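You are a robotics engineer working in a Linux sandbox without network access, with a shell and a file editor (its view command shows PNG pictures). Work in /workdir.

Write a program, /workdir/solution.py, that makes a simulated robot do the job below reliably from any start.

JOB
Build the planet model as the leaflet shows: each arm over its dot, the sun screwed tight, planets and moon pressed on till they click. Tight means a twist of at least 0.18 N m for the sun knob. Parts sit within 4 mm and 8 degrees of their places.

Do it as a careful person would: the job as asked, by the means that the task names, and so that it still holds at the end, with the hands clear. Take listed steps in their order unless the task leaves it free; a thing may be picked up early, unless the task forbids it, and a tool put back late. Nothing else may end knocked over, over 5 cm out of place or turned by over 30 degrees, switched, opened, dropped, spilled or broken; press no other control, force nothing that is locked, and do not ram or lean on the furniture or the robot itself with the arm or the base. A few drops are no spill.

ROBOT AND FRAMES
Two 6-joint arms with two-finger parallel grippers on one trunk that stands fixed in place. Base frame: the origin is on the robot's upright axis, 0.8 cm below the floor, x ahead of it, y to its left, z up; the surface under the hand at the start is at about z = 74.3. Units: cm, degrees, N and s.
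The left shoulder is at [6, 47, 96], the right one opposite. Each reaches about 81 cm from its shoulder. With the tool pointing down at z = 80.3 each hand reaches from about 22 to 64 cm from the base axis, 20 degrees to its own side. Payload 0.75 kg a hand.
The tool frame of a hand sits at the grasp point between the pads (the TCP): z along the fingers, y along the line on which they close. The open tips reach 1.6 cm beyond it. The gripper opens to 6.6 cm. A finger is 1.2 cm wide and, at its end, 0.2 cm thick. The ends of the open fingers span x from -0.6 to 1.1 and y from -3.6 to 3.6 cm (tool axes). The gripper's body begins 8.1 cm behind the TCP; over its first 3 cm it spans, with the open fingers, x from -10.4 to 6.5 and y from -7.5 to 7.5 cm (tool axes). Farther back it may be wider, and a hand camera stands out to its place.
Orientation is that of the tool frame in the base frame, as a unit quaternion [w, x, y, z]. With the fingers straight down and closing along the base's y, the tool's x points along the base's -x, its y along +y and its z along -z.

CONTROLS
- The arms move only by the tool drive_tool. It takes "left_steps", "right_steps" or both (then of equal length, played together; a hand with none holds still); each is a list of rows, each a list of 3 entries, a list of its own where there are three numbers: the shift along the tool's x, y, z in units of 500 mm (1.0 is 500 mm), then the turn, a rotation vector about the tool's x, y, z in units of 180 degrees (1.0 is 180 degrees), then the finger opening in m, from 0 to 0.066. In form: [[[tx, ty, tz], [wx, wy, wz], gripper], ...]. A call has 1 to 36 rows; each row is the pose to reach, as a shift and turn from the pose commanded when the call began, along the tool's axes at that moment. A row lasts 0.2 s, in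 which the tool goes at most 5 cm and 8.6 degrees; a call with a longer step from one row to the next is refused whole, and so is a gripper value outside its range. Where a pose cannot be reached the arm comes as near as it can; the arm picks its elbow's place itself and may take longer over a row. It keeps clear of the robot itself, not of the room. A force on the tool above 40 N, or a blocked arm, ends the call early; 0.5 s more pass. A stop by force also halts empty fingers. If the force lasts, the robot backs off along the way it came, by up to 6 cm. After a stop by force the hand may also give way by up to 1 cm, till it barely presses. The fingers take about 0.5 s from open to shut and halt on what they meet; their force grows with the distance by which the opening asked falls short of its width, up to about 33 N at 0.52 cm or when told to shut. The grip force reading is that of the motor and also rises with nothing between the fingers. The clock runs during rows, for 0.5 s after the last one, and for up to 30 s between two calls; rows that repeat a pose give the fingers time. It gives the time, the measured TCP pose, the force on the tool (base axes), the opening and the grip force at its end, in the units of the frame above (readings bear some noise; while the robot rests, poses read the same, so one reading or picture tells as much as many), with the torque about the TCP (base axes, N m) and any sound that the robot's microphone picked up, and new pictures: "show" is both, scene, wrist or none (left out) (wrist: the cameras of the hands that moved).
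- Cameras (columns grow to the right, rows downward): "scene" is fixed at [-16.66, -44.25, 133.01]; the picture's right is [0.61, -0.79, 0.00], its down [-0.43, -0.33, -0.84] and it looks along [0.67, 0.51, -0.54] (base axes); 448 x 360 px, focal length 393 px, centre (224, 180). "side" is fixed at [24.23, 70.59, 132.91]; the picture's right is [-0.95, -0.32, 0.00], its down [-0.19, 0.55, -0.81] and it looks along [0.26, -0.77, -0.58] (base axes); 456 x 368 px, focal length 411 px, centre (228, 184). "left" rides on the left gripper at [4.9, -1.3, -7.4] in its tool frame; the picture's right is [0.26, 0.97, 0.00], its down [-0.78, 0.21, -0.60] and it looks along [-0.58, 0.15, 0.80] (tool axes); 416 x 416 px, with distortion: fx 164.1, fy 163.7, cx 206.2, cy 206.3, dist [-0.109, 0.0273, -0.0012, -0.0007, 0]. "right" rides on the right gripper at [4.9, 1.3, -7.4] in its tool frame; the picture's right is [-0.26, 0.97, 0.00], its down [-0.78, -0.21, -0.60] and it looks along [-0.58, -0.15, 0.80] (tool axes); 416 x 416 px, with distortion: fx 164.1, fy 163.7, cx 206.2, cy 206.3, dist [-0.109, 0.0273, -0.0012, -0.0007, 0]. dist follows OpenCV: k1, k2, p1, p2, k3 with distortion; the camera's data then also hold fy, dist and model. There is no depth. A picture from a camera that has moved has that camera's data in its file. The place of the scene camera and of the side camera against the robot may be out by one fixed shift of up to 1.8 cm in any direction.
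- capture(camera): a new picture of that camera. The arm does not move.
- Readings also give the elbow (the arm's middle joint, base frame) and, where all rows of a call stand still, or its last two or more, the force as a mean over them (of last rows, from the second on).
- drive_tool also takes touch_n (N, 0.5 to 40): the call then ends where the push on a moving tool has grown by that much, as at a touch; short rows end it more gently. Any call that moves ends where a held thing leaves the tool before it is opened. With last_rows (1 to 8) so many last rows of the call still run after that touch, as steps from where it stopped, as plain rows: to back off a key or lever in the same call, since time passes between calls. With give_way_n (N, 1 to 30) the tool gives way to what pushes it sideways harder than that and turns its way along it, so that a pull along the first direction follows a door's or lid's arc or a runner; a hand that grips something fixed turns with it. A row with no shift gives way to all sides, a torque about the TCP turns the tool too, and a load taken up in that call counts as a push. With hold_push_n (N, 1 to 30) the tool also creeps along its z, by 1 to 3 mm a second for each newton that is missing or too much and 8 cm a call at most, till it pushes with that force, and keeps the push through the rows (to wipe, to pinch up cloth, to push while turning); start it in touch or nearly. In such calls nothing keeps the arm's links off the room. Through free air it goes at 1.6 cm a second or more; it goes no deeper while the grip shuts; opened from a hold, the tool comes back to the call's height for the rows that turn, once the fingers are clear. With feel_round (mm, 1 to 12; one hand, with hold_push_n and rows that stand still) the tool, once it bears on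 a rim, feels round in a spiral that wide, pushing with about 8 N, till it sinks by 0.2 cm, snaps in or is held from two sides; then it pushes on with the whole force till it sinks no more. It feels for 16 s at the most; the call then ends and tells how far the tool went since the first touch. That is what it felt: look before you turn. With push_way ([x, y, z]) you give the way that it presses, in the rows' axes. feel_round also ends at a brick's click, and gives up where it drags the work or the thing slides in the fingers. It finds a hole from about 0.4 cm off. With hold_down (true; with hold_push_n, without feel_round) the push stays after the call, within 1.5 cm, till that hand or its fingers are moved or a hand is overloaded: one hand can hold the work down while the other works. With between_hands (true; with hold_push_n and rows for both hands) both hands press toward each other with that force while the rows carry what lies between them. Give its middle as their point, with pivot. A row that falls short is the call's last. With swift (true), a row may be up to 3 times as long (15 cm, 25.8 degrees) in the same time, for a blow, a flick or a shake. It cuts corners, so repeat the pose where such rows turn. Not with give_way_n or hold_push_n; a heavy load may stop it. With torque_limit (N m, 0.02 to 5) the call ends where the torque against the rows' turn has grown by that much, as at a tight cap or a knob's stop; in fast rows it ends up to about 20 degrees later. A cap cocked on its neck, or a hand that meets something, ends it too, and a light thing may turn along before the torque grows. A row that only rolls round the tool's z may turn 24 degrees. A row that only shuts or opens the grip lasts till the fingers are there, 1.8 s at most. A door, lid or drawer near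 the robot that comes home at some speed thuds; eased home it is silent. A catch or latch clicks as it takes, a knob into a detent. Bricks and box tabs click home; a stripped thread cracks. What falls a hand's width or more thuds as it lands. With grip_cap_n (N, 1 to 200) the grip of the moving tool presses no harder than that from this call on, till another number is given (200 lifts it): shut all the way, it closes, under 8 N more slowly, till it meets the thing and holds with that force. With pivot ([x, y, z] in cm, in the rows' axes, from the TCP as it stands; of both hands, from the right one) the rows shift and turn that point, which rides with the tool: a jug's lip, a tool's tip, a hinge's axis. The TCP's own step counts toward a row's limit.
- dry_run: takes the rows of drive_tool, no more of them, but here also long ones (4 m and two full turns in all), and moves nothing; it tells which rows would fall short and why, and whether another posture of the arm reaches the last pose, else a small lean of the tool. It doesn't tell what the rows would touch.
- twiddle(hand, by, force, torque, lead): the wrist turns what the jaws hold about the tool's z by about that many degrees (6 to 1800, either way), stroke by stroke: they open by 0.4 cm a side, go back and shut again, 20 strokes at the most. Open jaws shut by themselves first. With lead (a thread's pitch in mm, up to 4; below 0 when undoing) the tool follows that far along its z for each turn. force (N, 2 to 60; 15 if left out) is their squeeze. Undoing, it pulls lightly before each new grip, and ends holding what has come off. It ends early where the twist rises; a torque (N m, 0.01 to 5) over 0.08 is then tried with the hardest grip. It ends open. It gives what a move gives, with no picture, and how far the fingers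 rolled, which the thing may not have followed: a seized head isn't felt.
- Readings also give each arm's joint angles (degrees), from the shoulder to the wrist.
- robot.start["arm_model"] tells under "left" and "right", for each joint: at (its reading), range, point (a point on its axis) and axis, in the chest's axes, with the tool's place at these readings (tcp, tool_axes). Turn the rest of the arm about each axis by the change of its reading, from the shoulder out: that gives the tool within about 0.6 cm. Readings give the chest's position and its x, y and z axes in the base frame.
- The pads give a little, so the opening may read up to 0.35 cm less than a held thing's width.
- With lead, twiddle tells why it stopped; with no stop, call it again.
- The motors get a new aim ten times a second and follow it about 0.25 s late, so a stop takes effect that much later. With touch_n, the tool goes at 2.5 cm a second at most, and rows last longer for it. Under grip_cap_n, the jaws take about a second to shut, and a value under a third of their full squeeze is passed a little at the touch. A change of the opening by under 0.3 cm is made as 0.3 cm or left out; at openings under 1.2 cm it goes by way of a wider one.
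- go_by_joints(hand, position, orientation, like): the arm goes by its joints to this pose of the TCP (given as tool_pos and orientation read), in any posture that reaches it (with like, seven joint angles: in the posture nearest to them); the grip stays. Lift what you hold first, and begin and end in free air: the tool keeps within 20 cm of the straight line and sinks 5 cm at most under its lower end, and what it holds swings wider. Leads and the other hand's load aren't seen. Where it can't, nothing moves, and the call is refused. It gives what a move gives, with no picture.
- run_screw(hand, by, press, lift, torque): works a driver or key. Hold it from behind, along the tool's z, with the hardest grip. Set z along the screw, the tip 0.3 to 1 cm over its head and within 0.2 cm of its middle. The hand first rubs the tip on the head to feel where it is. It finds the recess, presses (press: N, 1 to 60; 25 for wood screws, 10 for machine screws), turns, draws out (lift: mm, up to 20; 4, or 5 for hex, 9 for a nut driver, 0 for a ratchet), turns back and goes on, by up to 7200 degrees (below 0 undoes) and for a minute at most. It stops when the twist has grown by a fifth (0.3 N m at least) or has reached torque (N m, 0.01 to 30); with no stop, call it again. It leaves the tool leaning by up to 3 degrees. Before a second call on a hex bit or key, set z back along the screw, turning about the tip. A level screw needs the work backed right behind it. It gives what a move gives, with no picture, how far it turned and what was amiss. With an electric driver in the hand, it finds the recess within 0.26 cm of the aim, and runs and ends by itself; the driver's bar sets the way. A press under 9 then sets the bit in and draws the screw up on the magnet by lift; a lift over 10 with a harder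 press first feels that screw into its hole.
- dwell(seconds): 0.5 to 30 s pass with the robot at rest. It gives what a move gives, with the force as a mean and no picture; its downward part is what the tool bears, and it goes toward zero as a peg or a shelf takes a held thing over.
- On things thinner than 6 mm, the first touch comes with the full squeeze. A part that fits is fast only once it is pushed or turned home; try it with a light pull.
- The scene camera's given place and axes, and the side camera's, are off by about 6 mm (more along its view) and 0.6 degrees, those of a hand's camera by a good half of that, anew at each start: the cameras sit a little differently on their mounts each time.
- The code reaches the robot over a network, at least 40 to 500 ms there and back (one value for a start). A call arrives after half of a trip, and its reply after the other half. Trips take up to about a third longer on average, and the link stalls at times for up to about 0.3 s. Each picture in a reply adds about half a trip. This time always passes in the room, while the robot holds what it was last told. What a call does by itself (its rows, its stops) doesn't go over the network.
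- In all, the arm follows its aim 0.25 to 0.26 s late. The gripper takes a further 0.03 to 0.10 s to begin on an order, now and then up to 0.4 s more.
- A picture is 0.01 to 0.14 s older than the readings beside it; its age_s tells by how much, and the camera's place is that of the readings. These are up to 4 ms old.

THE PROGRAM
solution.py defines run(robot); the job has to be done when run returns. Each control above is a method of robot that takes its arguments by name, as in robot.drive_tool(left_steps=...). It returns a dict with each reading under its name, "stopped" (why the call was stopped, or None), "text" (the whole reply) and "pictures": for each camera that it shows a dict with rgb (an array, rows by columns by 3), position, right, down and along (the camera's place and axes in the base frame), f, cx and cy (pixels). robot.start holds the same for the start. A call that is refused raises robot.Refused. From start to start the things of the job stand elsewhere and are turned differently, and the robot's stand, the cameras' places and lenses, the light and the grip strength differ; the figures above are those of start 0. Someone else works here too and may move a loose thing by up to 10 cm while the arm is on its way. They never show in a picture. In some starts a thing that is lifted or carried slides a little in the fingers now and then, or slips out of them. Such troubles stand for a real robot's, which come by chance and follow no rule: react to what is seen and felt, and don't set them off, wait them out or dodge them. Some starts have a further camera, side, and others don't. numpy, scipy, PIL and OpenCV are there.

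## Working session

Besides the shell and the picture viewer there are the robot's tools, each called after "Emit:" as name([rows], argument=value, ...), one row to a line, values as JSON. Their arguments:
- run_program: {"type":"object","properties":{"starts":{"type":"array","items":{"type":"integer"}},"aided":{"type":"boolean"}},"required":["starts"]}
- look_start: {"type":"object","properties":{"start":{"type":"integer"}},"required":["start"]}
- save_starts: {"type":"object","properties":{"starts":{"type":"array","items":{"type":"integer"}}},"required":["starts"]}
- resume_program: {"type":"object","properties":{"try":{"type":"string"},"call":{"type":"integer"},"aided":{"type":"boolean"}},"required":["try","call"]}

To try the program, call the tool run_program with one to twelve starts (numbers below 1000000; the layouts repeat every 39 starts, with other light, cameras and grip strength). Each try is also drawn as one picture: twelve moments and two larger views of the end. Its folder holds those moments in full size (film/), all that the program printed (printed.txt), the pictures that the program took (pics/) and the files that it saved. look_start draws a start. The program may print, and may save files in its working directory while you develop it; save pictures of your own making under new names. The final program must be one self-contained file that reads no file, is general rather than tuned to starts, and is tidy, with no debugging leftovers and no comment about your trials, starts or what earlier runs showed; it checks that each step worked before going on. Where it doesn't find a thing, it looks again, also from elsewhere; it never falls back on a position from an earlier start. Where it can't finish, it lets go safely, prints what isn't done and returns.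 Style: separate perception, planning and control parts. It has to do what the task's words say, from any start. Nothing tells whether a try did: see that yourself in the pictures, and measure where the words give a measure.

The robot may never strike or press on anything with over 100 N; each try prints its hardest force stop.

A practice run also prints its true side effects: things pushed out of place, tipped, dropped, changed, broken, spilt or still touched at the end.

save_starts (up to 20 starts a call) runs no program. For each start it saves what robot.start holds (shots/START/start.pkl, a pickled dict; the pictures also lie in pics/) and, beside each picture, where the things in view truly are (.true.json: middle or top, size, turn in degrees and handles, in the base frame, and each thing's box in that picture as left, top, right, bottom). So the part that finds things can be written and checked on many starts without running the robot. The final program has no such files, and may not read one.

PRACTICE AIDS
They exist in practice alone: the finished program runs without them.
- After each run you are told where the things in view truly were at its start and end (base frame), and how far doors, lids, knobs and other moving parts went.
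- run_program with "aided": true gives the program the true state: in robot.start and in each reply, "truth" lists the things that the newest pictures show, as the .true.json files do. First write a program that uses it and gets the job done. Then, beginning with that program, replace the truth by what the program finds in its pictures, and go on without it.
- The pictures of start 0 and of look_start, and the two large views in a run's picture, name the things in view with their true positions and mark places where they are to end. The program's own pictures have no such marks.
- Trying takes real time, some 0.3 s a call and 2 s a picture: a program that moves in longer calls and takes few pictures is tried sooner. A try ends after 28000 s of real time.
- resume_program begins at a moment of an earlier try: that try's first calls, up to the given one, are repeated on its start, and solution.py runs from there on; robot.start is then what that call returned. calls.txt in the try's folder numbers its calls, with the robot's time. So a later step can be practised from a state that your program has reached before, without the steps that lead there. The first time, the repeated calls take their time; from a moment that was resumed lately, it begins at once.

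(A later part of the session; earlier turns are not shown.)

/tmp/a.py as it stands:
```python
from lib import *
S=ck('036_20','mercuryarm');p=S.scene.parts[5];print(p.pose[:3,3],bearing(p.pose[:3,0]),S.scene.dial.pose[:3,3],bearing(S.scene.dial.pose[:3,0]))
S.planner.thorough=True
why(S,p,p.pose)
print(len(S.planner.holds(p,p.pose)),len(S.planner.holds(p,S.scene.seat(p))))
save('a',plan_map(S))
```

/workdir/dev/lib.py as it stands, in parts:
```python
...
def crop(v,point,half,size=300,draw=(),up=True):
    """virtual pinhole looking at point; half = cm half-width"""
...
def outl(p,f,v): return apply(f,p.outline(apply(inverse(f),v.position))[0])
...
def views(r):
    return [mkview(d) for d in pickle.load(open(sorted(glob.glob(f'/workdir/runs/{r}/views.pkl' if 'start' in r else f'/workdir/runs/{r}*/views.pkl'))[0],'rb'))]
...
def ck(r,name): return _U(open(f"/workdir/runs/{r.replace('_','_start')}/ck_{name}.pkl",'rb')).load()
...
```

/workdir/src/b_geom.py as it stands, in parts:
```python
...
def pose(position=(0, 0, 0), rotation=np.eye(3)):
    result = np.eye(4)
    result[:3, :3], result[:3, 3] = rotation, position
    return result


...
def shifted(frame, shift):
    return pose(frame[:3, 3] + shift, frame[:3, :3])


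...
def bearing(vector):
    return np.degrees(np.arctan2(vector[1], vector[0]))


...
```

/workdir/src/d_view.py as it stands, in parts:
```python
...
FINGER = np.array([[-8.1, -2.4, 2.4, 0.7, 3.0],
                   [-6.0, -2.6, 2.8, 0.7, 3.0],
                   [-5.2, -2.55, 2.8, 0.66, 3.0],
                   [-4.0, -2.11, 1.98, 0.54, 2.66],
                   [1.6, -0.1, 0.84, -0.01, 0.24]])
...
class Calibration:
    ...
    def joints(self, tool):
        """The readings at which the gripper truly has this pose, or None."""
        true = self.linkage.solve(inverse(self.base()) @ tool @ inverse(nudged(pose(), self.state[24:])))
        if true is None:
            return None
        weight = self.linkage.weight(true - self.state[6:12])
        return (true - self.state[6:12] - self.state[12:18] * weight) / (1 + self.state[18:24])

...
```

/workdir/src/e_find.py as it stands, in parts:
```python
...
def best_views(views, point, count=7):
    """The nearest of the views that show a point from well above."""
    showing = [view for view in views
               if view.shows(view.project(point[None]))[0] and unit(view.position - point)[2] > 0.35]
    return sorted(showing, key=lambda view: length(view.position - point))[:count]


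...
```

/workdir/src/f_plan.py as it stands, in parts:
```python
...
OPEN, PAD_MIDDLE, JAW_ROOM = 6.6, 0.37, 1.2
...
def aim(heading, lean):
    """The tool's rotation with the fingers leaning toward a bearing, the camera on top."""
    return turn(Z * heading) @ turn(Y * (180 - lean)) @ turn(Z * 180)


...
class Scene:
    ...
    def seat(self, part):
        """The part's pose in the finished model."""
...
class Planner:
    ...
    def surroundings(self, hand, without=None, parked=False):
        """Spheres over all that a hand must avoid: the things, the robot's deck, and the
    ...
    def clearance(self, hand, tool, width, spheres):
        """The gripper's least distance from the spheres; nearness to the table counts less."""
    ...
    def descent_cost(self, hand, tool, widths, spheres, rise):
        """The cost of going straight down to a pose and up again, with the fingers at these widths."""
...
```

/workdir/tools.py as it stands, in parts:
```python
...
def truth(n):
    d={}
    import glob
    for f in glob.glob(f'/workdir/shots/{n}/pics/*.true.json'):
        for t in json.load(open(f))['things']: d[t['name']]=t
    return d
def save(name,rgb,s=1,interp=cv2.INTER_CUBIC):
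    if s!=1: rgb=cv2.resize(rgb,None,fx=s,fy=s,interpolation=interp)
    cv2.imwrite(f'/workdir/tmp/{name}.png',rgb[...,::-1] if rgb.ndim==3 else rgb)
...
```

```bash
cd /workdir/dev && cat > r.sh <<'E'
cd /workdir/dev; PYTHONPATH=.:$PYTHONPATH OMP_NUM_THREADS=1 OPENBLAS_NUM_THREADS=1 python "$@"
E
sh r.sh /tmp/a.py | cut -c1-150 | tail -70
```

```text
right lean 45 yb -90 [ 38.  58.  71. -72.  44. -67.] 0.1 0.1 gap 1.02 [ -2.33 -12.16   0.6    0.7 ] inf
right lean 0 yb -60 [  26.   69.   31.   -8.   74. -157.] inf 3.5 gap 1.11 [ 13.77 -24.1    0.51   0.25] inf
right lean 3 yb -60 [  27.   65.   40.   -9.   67. -156.] 0.9 0.7 gap 1.11 [ 13.77 -24.1    0.51   0.25] inf
right lean 6 yb -60 [  27.   62.   47.  -10.   60. -154.] 0.4 0.3 gap 1.10 [ 13.77 -24.1    0.51   0.25] inf
right lean 9 yb -60 [  27.   59.   52.  -12.   54. -153.] 0.2 0.2 gap 1.09 [ 13.77 -24.1    0.51   0.25] inf
right lean 12 yb -60 [  28.   57.   57.  -14.   49. -151.] 0.2 0.1 gap 1.08 [ 13.77 -24.1    0.51   0.25] inf
right lean 15 yb -60 [  28.   55.   62.  -16.   44. -149.] 0.1 0.1 gap 1.05 [ 13.77 -24.1    0.51   0.25] inf
right lean 18 yb -60 [  28.   54.   66.  -19.   39. -146.] 0.1 0.1 gap 1.03 [ 13.77 -24.1    0.51   0.25] inf
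right lean 21 yb -60 [  29.   52.   69.  -23.   34. -142.] 0.1 0.1 gap 1.02 [ 13.77 -24.1    0.51   0.25] inf
right lean 24 yb -60 [  29.   51.   73.  -28.   30. -137.] 0.1 0.1 gap 1.00 [ 13.77 -24.1    0.51   0.25] inf
right lean 27 yb -60 [  30.   51.   76.  -34.   26. -131.] 0.1 0.1 gap 0.99 [ 13.77 -24.1    0.51   0.25] inf
right lean 30 yb -60 [  30.   50.   78.  -42.   22. -123.] 0.1 0.1 gap 0.98 [ 13.77 -24.1    0.51   0.25] inf
right lean 33 yb -60 [  30.   50.   81.  -52.   19. -113.] 0.2 0.1 gap 0.98 [ 13.77 -24.1    0.51   0.25] inf
right lean 36 yb -60 [  31.   49.   83.  -65.   17. -100.] 0.2 0.1 gap 0.63 [ -3.36 -23.38   0.25   0.25] inf
right lean 39 yb -60 [ 31.  49.  85. -80.  16. -85.] 0.3 0.2 gap -0.17 [ -3.36 -23.38   0.25   0.25] inf
right lean 42 yb -60 [ 31.  50.  87. -95.  17. -69.] 0.3 0.2 gap -0.25 [ -3.96 -23.78   0.25   0.25] inf
right lean 45 yb -60 [  32.   50.   89. -108.   19.  -56.] 0.2 0.2 gap -0.25 [ -3.96 -23.78   0.25   0.25] inf
right lean 0 yb -30 [ 26.  69.  31.  -8.  74. 173.] inf 4.5 gap 0.17 [ 14.16 -24.29   0.55   0.25] inf
right lean 3 yb -30 [ 26.  65.  41.  -7.  66. 173.] 2.4 2.0 gap 0.19 [ 14.16 -24.29   0.55   0.25] inf
right lean 6 yb -30 [ 26.  61.  48.  -6.  59. 172.] 1.6 1.4 gap 0.17 [ 14.16 -24.29   0.55   0.25] inf
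right lean 9 yb -30 [ 25.  59.  53.  -6.  53. 172.] 1.1 1.0 gap 0.15 [ 14.16 -24.29   0.55   0.25] inf
right lean 12 yb -30 [ 25.  56.  58.  -5.  47. 171.] 0.8 0.7 gap 0.14 [ 14.16 -24.29   0.55   0.25] inf
right lean 15 yb -30 [ 25.  54.  63.  -4.  42. 170.] 0.5 0.5 gap 0.13 [ 14.16 -24.29   0.55   0.25] inf
right lean 18 yb -30 [ 25.  53.  67.  -3.  37. 169.] 0.4 0.4 gap 0.10 [ 14.16 -24.29   0.55   0.25] inf
right lean 21 yb -30 [ 24.  52.  71.  -1.  31. 168.] 0.3 0.3 gap 0.06 [ 14.16 -24.29   0.55   0.25] inf
right lean 24 yb -30 [ 24.  50.  74.   1.  26. 165.] 0.2 0.2 gap 0.03 [ 14.16 -24.29   0.55   0.25] inf
right lean 27 yb -30 [ 24.  50.  77.   4.  21. 162.] 0.2 0.2 gap 0.01 [ 14.16 -24.29   0.55   0.25] inf
right lean 30 yb -30 [ 24.  49.  80.   9.  16. 157.] 0.3 0.2 gap -0.00 [ 14.16 -24.29   0.55   0.25] inf
right lean 33 yb -30 [ 23.  48.  83.  18.  12. 148.] 0.8 0.2 gap -0.00 [ 14.16 -24.29   0.55   0.25] inf
right lean 36 yb -30 [ 23.  48.  85.  34.   8. 132.] inf 0.5 gap 0.01 [ 14.16 -24.29   0.55   0.25] inf
right lean 39 yb -30 [ 23.  48.  87.  65.   5. 100.] inf 1.9 gap 0.02 [ 14.16 -24.29   0.55   0.25] inf
right lean 42 yb -30 [ 23.  48.  89. 103.   6.  62.] inf inf gap -0.41 [ -0.49 -29.46   0.93   0.7 ] inf
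right lean 45 yb -30 [ 22.  48.  91. 126.   9.  39.] inf inf gap -0.69 [ -0.49 -29.46   0.93   0.7 ] inf
right lean -48 yb 60 [ 40.  78.  28. -57.  79. 110.] inf inf gap -0.50 [  0.24 -10.02  11.64   0.5 ] inf
right lean -45 yb 60 [ 40.  76.  30. -54.  77. 109.] inf inf gap -0.30 [  0.24 -10.02  12.39   0.3 ] inf
right lean -42 yb 60 [ 39.  74.  32. -51.  76. 108.] inf 1.9 gap 0.76 [  0.24 -10.02  12.39   0.3 ] inf
right lean -39 yb 60 [ 38.  73.  33. -48.  75. 107.] inf 1.4 gap 0.97 [ 13.77 -24.1    0.51   0.25] inf
right lean -36 yb 60 [ 37.  72.  34. -45.  73. 106.] inf 1.2 gap 0.96 [ 13.77 -24.1    0.51   0.25] inf
right lean -33 yb 60 [ 36.  71.  35. -42.  73. 104.] inf 1.1 gap 0.96 [ 13.77 -24.1    0.51   0.25] inf
right lean -30 yb 60 [ 36.  70.  36. -39.  72. 102.] inf 1.1 gap 0.97 [ 13.77 -24.1    0.51   0.25] inf
right lean -27 yb 60 [ 35.  69.  36. -36.  71. 100.] inf 1.1 gap 0.97 [ 13.77 -24.1    0.51   0.25] inf
right lean -24 yb 60 [ 34.  69.  36. -33.  71.  98.] inf 1.1 gap 0.98 [ 13.77 -24.1    0.51   0.25] inf
right lean -21 yb 60 [ 33.  68.  36. -30.  71.  96.] inf 1.2 gap 0.99 [ 13.77 -24.1    0.51   0.25] inf
right lean -18 yb 60 [ 32.  68.  35. -26.  71.  94.] inf 1.3 gap 1.01 [ 13.77 -24.1    0.51   0.25] inf
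right lean -15 yb 60 [ 31.  68.  34. -23.  71.  92.] inf 1.6 gap 1.03 [ 13.77 -24.1    0.51   0.25] inf
right lean -12 yb 60 [ 30.  69.  33. -20.  72.  90.] inf 1.9 gap 1.04 [ 13.77 -24.1    0.51   0.25] inf
right lean -9 yb 60 [ 29.  69.  32. -17.  72.  88.] inf 2.6 gap 1.04 [ 13.77 -24.1    0.51   0.25] inf
right lean -6 yb 60 [ 28.  70.  30. -13.  74.  86.] inf 3.8 gap 1.05 [ 13.77 -24.1    0.51   0.25] inf
right lean -3 yb 60 [ 27.  71.  28. -10.  75.  84.] inf 6.9 gap 1.04 [ 13.77 -24.1    0.51   0.25] inf
right lean 0 yb 60 [26. 72. 25. -7. 77. 82.] inf inf gap 1.03 [ 15.54 -24.99   3.3    0.3 ] inf
right lean 3 yb 60 [25. 74. 22. -4. 80. 81.] inf inf gap 0.86 [ 15.54 -24.99   3.3    0.3 ] inf
right lean 6 yb 60 [24. 78. 13. -1. 85. 79.] inf inf gap 0.70 [ 15.54 -24.99   3.3    0.3 ] inf
right lean -48 yb 90 [ 38.  58.  71. -76.  45. 116.] 0.1 0.1 gap 1.79 [ 13.77 -24.1    0.51   0.25] inf
right lean -45 yb 90 [ 38.  57.  71. -71.  44. 111.] 0.1 0.1 gap 1.79 [ 13.77 -24.1    0.51   0.25] inf
right lean -42 yb 90 [ 37.  57.  70. -66.  43. 106.] 0.1 0.1 gap 1.78 [ 13.77 -24.1    0.51   0.25] inf
right lean -39 yb 90 [ 36.  56.  68. -61.  43. 101.] 0.1 0.1 gap 1.78 [ 13.77 -24.1    0.51   0.25] inf
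right lean -36 yb 90 [ 36.  56.  67. -55.  43.  96.] 0.1 0.1 gap 1.78 [ 13.77 -24.1    0.51   0.25] inf
right lean -33 yb 90 [ 35.  56.  66. -50.  43.  90.] 0.1 0.1 gap 1.78 [ 13.77 -24.1    0.51   0.25] inf
right lean -30 yb 90 [ 34.  56.  64. -45.  44.  85.] 0.1 0.1 gap 1.78 [ 13.77 -24.1    0.51   0.25] inf
right lean -27 yb 90 [ 33.  57.  62. -39.  46.  80.] 0.1 0.1 gap 1.79 [ 13.77 -24.1    0.51   0.25] inf
right lean -24 yb 90 [ 32.  57.  59. -35.  48.  76.] 0.1 0.1 gap 1.80 [ 13.77 -24.1    0.51   0.25] inf
right lean -21 yb 90 [ 31.  58.  57. -30.  50.  72.] 0.2 0.1 gap 1.81 [ 13.77 -24.1    0.51   0.25] inf
right lean -18 yb 90 [ 31.  59.  54. -26.  52.  68.] 0.2 0.2 gap 1.82 [ 13.77 -24.1    0.51   0.25] inf
right lean -15 yb 90 [ 30.  60.  51. -22.  55.  64.] 0.3 0.2 gap 1.83 [ 13.77 -24.1    0.51   0.25] inf
right lean -12 yb 90 [ 29.  62.  47. -18.  59.  61.] 0.4 0.3 gap 1.85 [ 13.77 -24.1    0.51   0.25] inf
right lean -9 yb 90 [ 28.  64.  43. -15.  63.  58.] 0.6 0.5 gap 1.85 [ 13.77 -24.1    0.51   0.25] inf
right lean -6 yb 90 [ 27.  66.  38. -12.  67.  56.] 1.2 1.0 gap 1.86 [ 13.77 -24.1    0.51   0.25] inf
right lean -3 yb 90 [ 27.  69.  32. -10.  72.  54.] inf 2.9 gap 1.86 [ 13.77 -24.1    0.51   0.25] inf
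right lean 0 yb 90 [26. 74. 22. -7. 79. 52.] inf inf gap 1.85 [ 13.77 -24.1    0.51   0.25] inf
0 28
```

```bash
cd /workdir/dev && cat > /tmp/a.py <<'E'
from lib import *
S=ck('036_20','mercuryarm');p=S.scene.parts[5];print(p.pose[:3,3],bearing(p.pose[:3,0]),S.scene.dial.pose[:3,3],bearing(S.scene.dial.pose[:3,0]),S.scene.mat)
print(truth(20)['mercury arm'],truth(20)['star dial'],[k for k in truth(20)])
V=views('036_20')[:22];V=[v for v in V if v.located]
b=best_views(V,p.pose[:3,3])
save('a',np.hstack([crop(v,p.pose[:3,3],6,300,[outl(p,p.pose,v)]) for v in b[:4]]))
E
sh r.sh /tmp/a.py; grep -n "def find_mat" -A22 ../src/e_find.py; grep -n "def grounded" -A12 ../src/e_find.py
```

```text
[ 12.32 -23.42   0.38] -25.15939757515946 [ 0.19 -0.02  0.  ] -89.75000000000003 [[-18.76 -33.58  -0.8 ]
 [ 14.64  33.82   0.  ]]
{'name': 'mercury arm', 'centre': [64.2, -23.2, 76.2], 'size': [5.5, 3.0, 3.4], 'yaw': -24.0, 'tilt': 0, 'foot_top_z': [74.5, 78.0], 'box': [39, 211, 59, 227]} {'name': 'star dial', 'centre': [50.6, 0.7, 80.8], 'size': [25.6, 25.6, 12.7], 'yaw': -89.0, 'tilt': 0, 'foot_top_z': [74.5, 87.2], 'box': [94, 130, 210, 240]} ['star dial', 'saturn arm', 'jupiter arm', 'mars arm', 'earth arm', 'venus arm', 'mercury arm', 'spacer collar', 'saturn ball', 'jupiter ball', 'mars ball', 'earth ball', 'moon ball', 'venus ball', 'mercury ball', 'sun knob']
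304:def find_mat(mosaic):
305-    """The mat's least and greatest corner."""
306-    green = length(mosaic.layer(0.0)[..., 1:] - tone(MAT_COLOUR)[1:]) < 0.35
307-    rows, columns = (np.flatnonzero(green.sum(axis) * mosaic.STEP > 8)[[0, -1]] for axis in (1, 0))
308-    return mosaic.points[rows, columns] - [Z * MAT_THICKNESS, Z * 0]
309-
310-
311-def find_clutter(scene, mosaic):
312-    """Spheres over the pegs and rests on the mat, apart from the things known."""
313-    layer, known = mosaic.layer(0.4) - tone(MAT_COLOUR), scene.obstacles()
314-    inside = ((mosaic.points > scene.mat[0] + 1) & (mosaic.points < scene.mat[1] - 1))[..., :2].all(-1)
315-    inside &= length(mosaic.points - scene.dial.pose[:3, 3]) > DIAL_RADIUS
316-    points = mosaic.points[(layer[..., 1] > 0.4) & (layer[..., 0] > 0.1) & (layer[..., 0] < 3) & inside]
317-    low = known[known[:, 2] < 3]
318-    apart = (cdist(points[:, :2], low[:, :2]) - low[:, 3]).min(1) > 0.2
319-    return np.c_[points[apart] + 0.25 * Z, np.full(apart.sum(), 0.25)]
320-
321-
322-def weeded(clutter, view):
323-    """The clutter without the spheres through which a view shows the bare mat."""
324-    bare = cv2.erode(mat_mask(view.rgb).astype(np.uint8) & view.clear, np.ones((3, 3)))
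325-    near = length(clutter[:, :3] - view.position) < 20
326-    return clutter[~(near & (view.sample(view.project(clutter[:, :3]), bare) > 0))]
241:def grounded(part, frame):
242-    """A part's pose as it was seen, made to rest on the table, the mat or the dial if it nearly does."""
243-    if part.kind != "arm" and tilt(frame) < LEVEL:
244-        frame = pose(frame[:3, 3])
245-    gap = min(part.rest_height(frame) + GROUNDS - frame[2, 3], key=abs)
246-    return shifted(frame, Z * gap) if abs(gap) < 0.35 else frame
247-
248-
249-def find_parts(scene, mosaic, grounds, ruled_out=()):
250-    """The poses of those of the scene's missing parts that the mosaic shows outside the spheres ruled out."""
251-    def free(frame):
252-        return min(*scene.headroom(frame[None, :3, 3]), *(length(taken[:, :3] - frame[:3, 3]) - taken[:, 3])) > 0.25
253-Traceback (most recent call last):
  File "/tmp/a.py", line 4, in <module>
    V=views('036_20')[:22];V=[v for v in V if v.located]
      ~~~~~^^^^^^^^^^
  File "/workdir/dev/lib.py", line 49, in views
    return [mkview(d) for d in pickle.load(open(sorted(glob.glob(f'/workdir/runs/{r}/views.pkl' if 'start' in r else f'/workdir/runs/{r}*/views.pkl'))[0],'rb'))]
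                                                ~~~~~~~~~~~~~~~~~~~~~~~~~~~~~~~~~~~~~~~~~~~~~~~~~~~~~~~~~~~~~~~~~~~~~~~~~~~~~~~~~~~~~~~~~~~~~~~~~~~~~~^^^
IndexError: list index out of range
```

View /workdir/tmp/a.png

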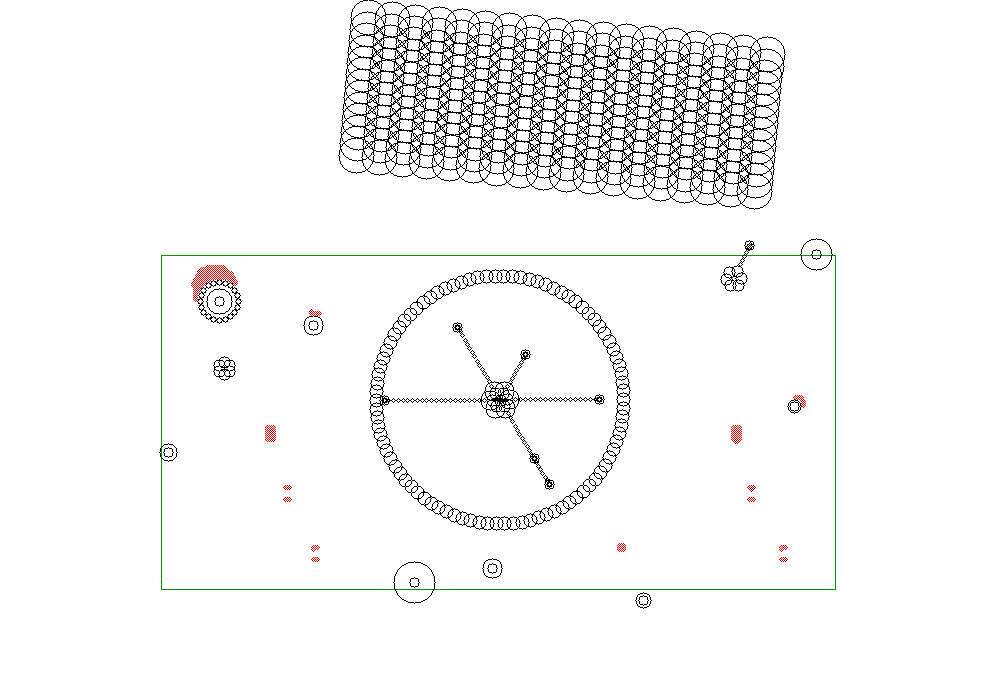

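```bash
cd /workdir && sed -n 1,303p src/e_find.py
```

```text
# ======================================================================================
# Perception: where the things are
# ======================================================================================

def spread_of(shift, height, tilt, yaw):
    """The covariance of a pose from its standard deviations."""
    return np.diag(np.square([shift, shift, height, tilt, tilt, yaw]))


def profiles(view, points, directions, offsets):
    """For points of edges: which of them the view shows, their normals in the picture, and
    how steeply the colour changes across the edge at these offsets (pixels)."""
    pixels = view.project(points)
    along = unit(view.project(points + 0.05 * directions) - pixels)
    normals = along[..., ::-1] * [1, -1]
    seen = view.shows(pixels - 2 * normals) & view.shows(pixels + 2 * normals)
    spots = pixels[seen, None] + offsets[:, None] * normals[seen, None]
    across, lengthwise = (length(view.sample(spots + 0.8 * way[seen, None], view.tones)
                                 - view.sample(spots - 0.8 * way[seen, None], view.tones))
                          for way in (normals, along))
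    return seen, normals[seen], np.maximum(across - lengthwise, 0)


def edge_profiles(thing, frame, view, offsets):
    """The visible edge points of a thing, with their normals and profiles."""
    points, directions = thing.outline(apply(inverse(frame), view.position))
    seen, normals, steepness = profiles(view, apply(frame, points), directions @ frame[:3, :3].T, offsets)
    return apply(frame, points[seen]), normals, steepness


def fit_edges(thing, frame, views, spread, windows=(3, 3, 2, 2, 1.5, 1.2, 1.2, 1.2)):
    """The pose near frame, known to the covariance spread, that lays the thing's edges on
    those in the pictures; windows are the widths (pixels) of the successive searches."""
    guess, prior = frame, np.linalg.inv(spread)
    for window in windows:
        information, pull = prior.copy(), prior @ difference(guess, frame)
        offsets = np.arange(-2.5 * window, 2.5 * window + 0.01, 0.5)
        for view in views:
            points, normals, steepness = edge_profiles(thing, frame, view, offsets)
            votes = np.square(steepness) * np.exp(-0.5 * (offsets / window) ** 2) + 1e-6
            misses = 1.3 * (votes @ offsets) / votes.sum(1)
            slopes = np.stack([((view.project(points + 0.01 * way) - view.project(points)) * normals).sum(1)
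                               for way in np.eye(3)], 1) / 0.01
            slopes = np.c_[slopes, np.radians(np.cross(points - frame[:3, 3], slopes))]
            weights = np.tanh(votes.max(1) / 0.03) * robust_weights(misses, 1.5 * window)
            # Blur and shading make a small sphere look larger or smaller, so its size is not used.
            weighted = (slopes - (thing.kind == "ball") * weights @ slopes / (weights.sum() + 1)).T * weights
            information += weighted @ slopes
            pull += weighted @ misses
        frame = nudged(frame, np.linalg.solve(information, pull))
    return frame


def edge_support(thing, frame, views):
    """For each visible edge point, from 0 to 1, how clearly an edge shows just there."""
    offsets = np.array([-0.5, 0.5, -4, 4])
    steepness = np.concatenate([edge_profiles(thing, frame, view, offsets)[2] for view in views])
    return np.tanh(np.maximum(steepness[:, :2].max(1) - steepness[:, 2:].min(1), 0) ** 2 / 0.02)


def best_views(views, point, count=7):
    """The nearest of the views that show a point from well above."""
    showing = [view for view in views
               if view.shows(view.project(point[None]))[0] and unit(view.position - point)[2] > 0.35]
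    return sorted(showing, key=lambda view: length(view.position - point))[:count]


def resemblance(tones, colour):
    """From 0 to 1, how much tones are like a colour; strong colours vary more with the light."""
    tolerance = [0.7, 0.36, 0.36] + np.abs(tone(colour)) * [0, 0.25, 0.25]
    return np.exp(-np.square((tones - tone(colour)) / tolerance).sum(-1))


class Mosaic:
    """What most of the views agree on in level planes over a patch of the table."""

    STEP = 0.2

    def __init__(self, views, low, high):
        self.views, self.layers = views, {}
        self.points = np.stack(np.meshgrid(*(np.arange(a, b, self.STEP) for a, b in zip(low, high)), [0],
                                           indexing="ij"), -1)[:, :, 0]

    def layer(self, height):
        height = round(height / 0.4) * 0.4
        if height not in self.layers:
            stack = []
            for view in self.views:
                pixels = view.project(self.points + Z * height)
                seen = view.shows(pixels) & (unit(view.position - self.points)[..., 2] > 0.5)
                stack.append(np.where(seen[..., None], view.sample(pixels, view.tones), np.float32(9)))
            stack = np.sort(stack, 0)
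            middle = np.maximum((stack < 9).sum(0, keepdims=True) - 1, 0) // 2
            self.layers[height] = cv2.GaussianBlur(np.take_along_axis(stack, middle, 0)[0], (0, 0), 0.7)
        return self.layers[height]

    def discs(self, colour, radius, height, count):
        """The likeliest middles of discs of a colour that stand out from their surroundings."""
        layer = self.layer(height)
        alike, score = resemblance(layer, colour), []
        for way in spoke(np.arange(0, 360, 30.0))[:, :2] / self.STEP:
            inner, outer = (tuple(np.round(way * reach).astype(int)) for reach in (0.7 * radius, radius + 0.5))
            contrast = length(np.roll(layer, inner, (0, 1)) - np.roll(layer, outer, (0, 1)))
            score.append(np.roll(alike, inner, (0, 1)) * np.tanh(contrast / 0.25))
        score = np.mean(np.sqrt(score), 0) ** 2
        peaks = (score == ndimage.maximum_filter(score, 9)) & (score > 0.15)
        return list(self.points[peaks][np.argsort(-score[peaks])[:count]] + Z * height)


def likeness(part, frame, views):
    """From 0 to 1, how well the part's colour shows where it would be."""
    face = part.radius * 0.72 * spoke(np.arange(0, 360, 30.0))
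    face = apply(frame, face * 0.7 if part.round else face + Z * part.foot)
    tones = np.array([view.sample(view.project(face), view.tones) for view in views])
    shades = [part.colour] + SHADES.get(part.colour, [])
    return max(resemblance(np.median(tones, (0, 1)), shade) for shade in shades)


def merit(part, frame, views):
    """From 0 to 1, how well the pictures bear out the part at this pose."""
    if not views:
        return 0.0
    support = edge_support(part, frame, views)
    return support.sum() / (len(support) + 2 * len(views)) * likeness(part, frame, views) ** 0.5


def track(part, frame, views, spread):
    """The part's pose near frame, or None if the pictures do not show it there."""
    best, most = None, 0.3 if part.fitted else 0.42
    for shift in np.r_[[[0, 0, 0]], 0.6 * spoke(np.arange(0, 360, 60.0))]:
        fitted = fit_edges(part, shifted(frame, shift), views, spread, (5, 4, 3, 3, 2, 2, 1.5, 1.2, 1.2, 1.2))
        worth = merit(part, fitted, views)
        if worth > most:
            best, most = fitted, worth + 0.03
        if most > 0.75:
            break
    return best


def track_load(part, frame, view):
    """The pose of a held part that was at frame, but may have shifted a little in the fingers."""
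    spread = spread_of(0.05, 0.15 if part.kind == "knob" else 0.04, 1.0 if part.kind == "arm" else 0.3, 1.5)
    return fit_edges(part, frame, [view], spread, (2.5, 2, 2, 1.5, 1.2, 1.2))


def find_pin(hub, offset, views):
    """The pose of the pin at this offset from a hub, whose play lets it swing; or None."""
    pin = make_pin()
    guesses = [spun(hub, np.degrees(aside / offset[0])) @ pose(offset + X * outward)
               for outward, aside in product((-0.08, 0, 0.08), np.arange(-0.7, 0.71, 0.07))]
    guess = max(guesses, key=lambda frame: merit(pin, frame, views))
    frame = fit_edges(pin, guess, views, spread_of(0.1, 0.005, 0.01, 0.01), (1.5, 1.2, 1.2, 1.2))
    D('  pin', difference(frame, hub @ pose(offset)), 'merit %.2f' % merit(pin, frame, views), [view.index for view in views]) #D
    return frame if merit(pin, frame, views) > 0.3 else None


def axis_evidence(ball, centre, axes, view):
    """For each of these directions of a ball's z, how well the view bears out its brass
    socket and its ring. Edges near the ball's own outline tell nothing."""
    eye, axes = view.position - centre, axes[:, None]

    def evidence(points, directions, exposed=True, brass=True):
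        sights = unit(eye - points)
        tangents = np.cross(points, sights)
        beyond = length(tangents) - ball.radius
        on_outline = (np.abs(beyond) < 0.17) & (np.abs((unit(tangents) * directions).sum(-1)) > 0.6)
        seen, normals, steepness = profiles(view, centre + points, directions, np.array([-0.4, 0.4]))
        beside = view.sample(view.project(centre + points[seen]) + [1.3 * normals, -1.3 * normals], view.tones)
        warmth = np.clip((beside[..., 1] - beside[..., 2]).max(0) / 0.7, 0, 1) if brass else 1
        support = np.zeros(seen.shape)
        support[seen] = np.tanh(steepness.max(1) ** 2 / 0.04) * warmth - 0.4
        telling = exposed & ~on_outline & ((beyond > 0) | ((points * sights).sum(-1) > 0))
        return (support * telling * length(np.cross(directions, sights))).sum(1)

    side, spokes = unit(np.cross(axes, eye)), spoke(np.arange(0, 360, 22.5))
    outward = spokes[:, :1] * side + spokes[:, 1:2] * np.cross(side, axes)
    around, facing = np.cross(axes, outward), axes @ eye < -ball.foot
    root = np.sqrt(ball.radius ** 2 - ball.base ** 2)
    shank = -np.linspace(root + 0.08, ball.foot - 0.08, 3)[:, None] * axes
    total = 0.5 * evidence(0.4 * ball.base * outward - ball.foot * axes, around, facing)
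    for depth, flank in ((root, side), (ball.foot, -side)):
        total += evidence(ball.base * outward - depth * axes, around, facing | (spokes[:, 1] > 0.1))
        total += evidence(shank + ball.base * flank, axes)
    return total + 2 * evidence(ball.span / 2 * outward, around, ball.span > 2 * ball.radius, False)


def find_axis(ball, frame, views):
    """The pose of a ball with its z turned away from its socket; upright unless it plainly is not."""
    centres = [fit_edges(ball, frame, [view], spread_of(0.3, 0.3, 0.01, 0.01))[:3, 3] for view in views]
    axis = Z
    for cap, count in ((180, 900), (12, 150)):
        heights = np.linspace(1, np.cos(np.radians(cap)), count)[:, None]
        axes = spoke(np.arange(count) * 137.5) * np.sqrt(1 - heights ** 2) + Z * heights
        axes = np.r_[[Z], axes @ swing(Z, axis).T]
        evidence = sum(axis_evidence(ball, centre, axes, view) for centre, view in zip(centres, views))
        axis = axes[evidence.argmax()]
    toppled = evidence.max() - max(evidence[0], 0) > (1.5 if axis[2] < 0.8 else 6) and axis[2] < 0.95
    D('  axis', axis, 'tilt %.0f ev %.1f/%.1f%s' % (np.degrees(np.arccos(axis[2])), evidence.max(), evidence[0], '!' * int(toppled))) #D
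    return pose(frame[:3, 3], swing(Z, axis if toppled else Z))


def fit_any_way(part, frame, views):
    """The best pose near frame of a part that may be tilted."""
    spread = spread_of(0.4, 0.4, 15 if len(part.edges) else 0.01, 15)
    guesses = [spun(frame, yaw) for yaw in ((0, 20, 40) if part.kind == "hub" else (0,))]
    if len(part.edges) and part.kind != "hub":
        guesses += [nudged(frame, np.r_[0, 0, 0, tip]) for tip in 28 * spoke(np.arange(0, 360, 60.0))]
    return max((fit_edges(part, guess, views, spread) for guess in guesses),
               key=lambda fitted: merit(part, fitted, views) - tilt(fitted) / 250)


def look_alikes(part, mosaic, grounds):
    """Fitted poses of what may be this ball, collar or hub, on grounds of these heights."""
    rise, radius = 0 if part.round else part.foot, max(part.radius, length(part.body[:, :2]).max() + 0.3)
    for ground in grounds:
        height = ground + rise + (min(part.foot, part.radius) if ground else part.foot)
        for point in mosaic.discs(part.colour, radius, height, 9 if part.kind == "hub" else 5):
            views = best_views(mosaic.views, point)
            if len(views) > 1:
                yield fit_any_way(part, pose(point - Z * rise), views)


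def arms_on(hub, arms, views):
    """The likeliest poses of these arms with their hub at this one, and the evidence for each."""
    def evidence(arm, frame):
        return (edge_support(arm, frame, views) - 0.4).sum() / (50 * len(views))

    views, spread = best_views(views, hub[:3, 3] + 6 * Z, 9) or views, spread_of(0.1, 0.1, 5, 3)
    stub = make_hub(line([1.6, 0, 0], [3.8, 0, 0], ROD_RADIUS))
    starts = sorted((fit_edges(stub, spun(hub, yaw), views, spread, (2, 2, 1.2)) for yaw in range(0, 360, 60)),
                    key=partial(evidence, stub))[-3:]
    for arm, start in product(arms, starts):
        level = pose(start[:3, 3], turn(Z * bearing(start[:3, 0])))
        rolled = max((start @ pose(rotation=turn(X * roll)) for roll in range(-36, 37, 4)), key=partial(evidence, arm))
        frame = max((fit_edges(arm, guess, views, spread) for guess in (level, rolled)), key=partial(evidence, arm))
        yield arm, frame, evidence(arm, frame)


def grounded(part, frame):
    """A part's pose as it was seen, made to rest on the table, the mat or the dial if it nearly does."""
    if part.kind != "arm" and tilt(frame) < LEVEL:
        frame = pose(frame[:3, 3])
    gap = min(part.rest_height(frame) + GROUNDS - frame[2, 3], key=abs)
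    return shifted(frame, Z * gap) if abs(gap) < 0.35 else frame


def find_parts(scene, mosaic, grounds, ruled_out=()):
    """The poses of those of the scene's missing parts that the mosaic shows outside the spheres ruled out."""
    def free(frame):
        return min(*scene.headroom(frame[None, :3, 3]), *(length(taken[:, :3] - frame[:3, 3]) - taken[:, 3])) > 0.25

    parts, taken = [part for part in scene.parts if part.pose is None], np.array([*scene.obstacles(), *ruled_out])
    offers, arms = [], [part for part in parts if part.kind == "arm"]
    for part in [part for part in parts if part.kind != "arm"] + [make_hub()] * bool(arms):
        tried = []
        for frame in look_alikes(part, mosaic, grounds):
            worth = merit(part, frame, best_views(mosaic.views, frame[:3, 3]))
            if worth < 0.4 or not free(frame):
                continue
            if part.kind != "hub":
                offers.append((part, frame, worth * (1 + part.body[:, 3].sum())))
            elif all(length(frame[:3, 3] - point) > 1 for point in tried):
                offers += [(arm, fitted, 10 + evidence)
                           for arm, fitted, evidence in arms_on(frame, arms, mosaic.views) if evidence > 0.25]
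                tried.append(frame[:3, 3])
    found = {}
    for part, frame, _ in sorted(offers, key=lambda offer: -offer[2]):
        if part not in found and free(frame):
            found[part], taken = grounded(part, frame), np.r_[taken, part.spheres(frame)]
    return found


def find_leaflet(leaflet, mosaic):
    """The leaflet's pose, from the front edge of the paper that shows behind the mat."""
    layer = mosaic.layer(0.0)
    paper = (length(layer[..., 1:]) < 0.3) & (layer[..., 0] > tone(MAT_COLOUR)[0] + 0.3) & (layer[..., 0] < 8)
    labels, count = ndimage.label(ndimage.binary_opening(paper, iterations=2))
    if not count:
        return None
    points = mosaic.points[labels == np.bincount(labels[labels > 0]).argmax()]
    yaw = max(np.arange(-30, 30.0), key=lambda a: np.percentile((points - points.mean(0)) @ spoke(a), 0.5))
    near, far = np.percentile(points @ turn(Z * yaw), [0.5, 99.5], axis=0)
    guess = pose(turn(Z * yaw) @ [near[0] - 0.4, (near[1] + far[1]) / 2, -MAT_THICKNESS], turn(Z * yaw))
    return fit_edges(leaflet, guess, mosaic.views, spread_of(2, 0.01, 0.01, 5), (9, 9, 6, 6, 4, 3, 2, 2))


def find_dial_yaw(centre, views, last=None):
    """The dial's turn, at which its dots lie on the right rings; last if too few of them show."""
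    yaws, scores = np.arange(0, 360, 0.25), []
    rim = np.multiply.outer([DOT_RADIUS - 0.15, DOT_RADIUS + 0.15], spoke(np.arange(0, 360, 30.0)))
    for view, ((angle, _), radius) in product(views, zip(ARMS.values(), RING_RADII)):
        pixels = view.project(np.r_[centre, DIAL_TOP] + radius * spoke(yaws + angle) + rim[:, :, None])
        inner, outer = view.sample(pixels, view.tones)[..., 0]
        contrast = np.tanh(np.maximum(inner - outer, 0) / 0.8) * view.shows(pixels).all(0)
        scores.append(np.sort(contrast, 0)[:7].mean(0) / len(views))
    score = ndimage.gaussian_filter1d(np.sum(scores, 0), 3, mode="wrap")
    if last is not None:
        score = score - np.where(np.abs(wrap(yaws - last)) < 5, 0.8, 1.2)
    return yaws[score.argmax()] if score.max() >= 0 else last
```

```bash
cd /workdir/dev && sed -i "s/views('036_20')/views('036_start20')/; s/^print(truth.*/print(p.pose,tilt(p.pose))/" /tmp/a.py && sh r.sh /tmp/a.py
```

```text
[ 12.32 -23.42   0.38] -25.15939757515946 [ 0.19 -0.02  0.  ] -89.75000000000003 [[-18.76 -33.58  -0.8 ]
 [ 14.64  33.82   0.  ]]
[[  0.9    0.42  -0.08  12.32]
 [ -0.42   0.91   0.02 -23.42]
 [  0.08   0.02   1.     0.38]
 [  0.     0.     0.     1.  ]] 4.720213231997034
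```

View /workdir/tmp/a.png

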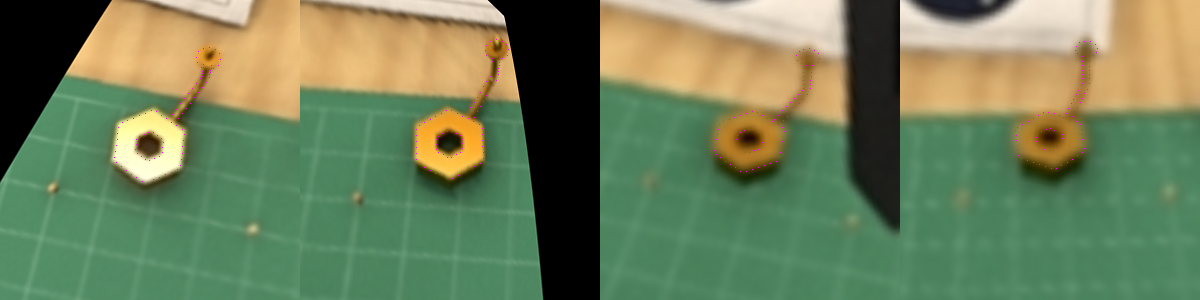

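```bash
cd /workdir/dev && ls ../runs/036_start31/*.pkl | xargs -n1 basename | tr '\n' ' '; cat > /tmp/a.py <<'E'
from lib import *
S=ck('036_31','saturnball');p=[p for p in S.scene.parts if str(p)=='saturn ball'][0];p.pose=S.scene.seat(p);pl=S.planner
print(p.pose[:3,3],S.scene.leaflet.pose[:3,3])
top=p.pose[:3,3]+p.radius*Z
for hand in S.hands:
    sp=pl.surroundings(hand,p,parked=True)
    for heading,lean in product(range(0,360,15),(-55,-40,-25,0,25,40,55)):
        R,tip=aim(heading,lean),[np.interp(-lean,(-25,25),FINGER[-1,1:3]),0,FINGER[-1,0]]
        tool=pose(top-R@tip,R);q=hand.calibration.joints(tool)
        a=pl.descent_cost(hand,tool,[0],sp,4);b=pl.descent_cost(hand,shifted(tool,3*Z),[p.span+JAW_ROOM],sp,0)
        c=[pl.clearance(hand,shifted(tool,z*Z),0,sp) for z in (0,4.5)]
        if min(c)>-0.8 and q is not None: print(hand.side,heading,lean,np.round(q),'%.1f %.1f'%(a,b),np.array(c))
E
sh r.sh /tmp/a.py
```

```text
ck_eartharm.pkl ck_earthball.pkl ck_jupiterarm.pkl ck_marsarm.pkl ck_marsball.pkl ck_mercuryarm.pkl ck_mercuryball.pkl ck_moonball.pkl ck_saturnarm.pkl ck_saturnball.pkl ck_spacercollar.pkl ck_sunknob.pkl ck_venusarm.pkl ck_venusball.pkl log.pkl views.pkl [12.77  3.18 13.54] [20.12 -0.05 -0.76]
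left 0 55 [-49.  63.  32.  47.  56. 119.] inf 6.9 [0.07 2.65]
left 105 -55 [-28.  66.  23. -48.  60.  68.] inf inf [2.1 3. ]
left 120 -55 [-31.  54.  49. -46.  38.  63.] 0.8 0.8 [2.1 3. ]
left 135 -55 [-36.  49.  57. -27.  24.  35.] 0.6 0.5 [2.1 3. ]
left 135 -40 [-36.  63.  23.  -9.  58.  17.] inf inf [2.11 3.  ]
left 150 -55 [-40.  49.  58.  21.  23. -21.] 0.7 0.5 [2.06 3.  ]
left 150 -40 [-40.  62.  24.   6.  57.  -5.] inf inf [2.11 3.  ]
left 165 -55 [-45.  53.  50.  43.  36. -51.] inf 0.7 [-0.03  3.  ]
left 180 -55 [-48.  64.  29.  46.  57. -59.] inf 19.0 [-0.43  3.  ]
left 285 55 [ -28.   65.   28.  -49.   58. -109.] inf inf [2.06 3.  ]
left 300 55 [ -31.   53.   51.  -48.   37. -115.] 0.7 0.7 [2.06 3.  ]
left 315 40 [ -36.   59.   30.  -10.   54. -162.] inf inf [2.08 3.  ]
left 315 55 [ -36.   49.   59.  -28.   23. -143.] 0.7 0.5 [2.06 3.  ]
left 330 40 [-40.  59.  31.   6.  53. 174.] inf inf [1.91 3.  ]
left 330 55 [-40.  49.  59.  22.  22. 158.] inf 1.1 [-0.53  2.33]
right 30 55 [  46.   54.   49.  -35.   26. -138.] inf 1.1 [-0.38  2.53]
right 45 55 [ 41.  52.  53.   3.  20. 176.] inf inf [2.06 3.  ]
right 60 55 [ 37.  55.  47.  34.  29. 137.] 1.0 0.9 [2.06 3.  ]
right 75 55 [ 33.  65.  27.  41.  49. 125.] inf inf [2.06 3.  ]
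right 195 -55 [ 50.  63.  30. -44.  45.  57.] inf 10.9 [-0.43  3.  ]
right 210 -55 [ 46.  55.  47. -33.  27.  39.] 1.1 0.9 [1.62 3.  ]
right 225 -55 [41. 53. 50.  3. 21. -4.] 0.9 0.8 [2.1 3. ]
right 240 -55 [ 37.  56.  45.  33.  31. -41.] 1.2 1.1 [2.1 3. ]
right 255 -55 [ 33.  69.  19.  39.  52. -52.] inf inf [2.1 3. ]
```

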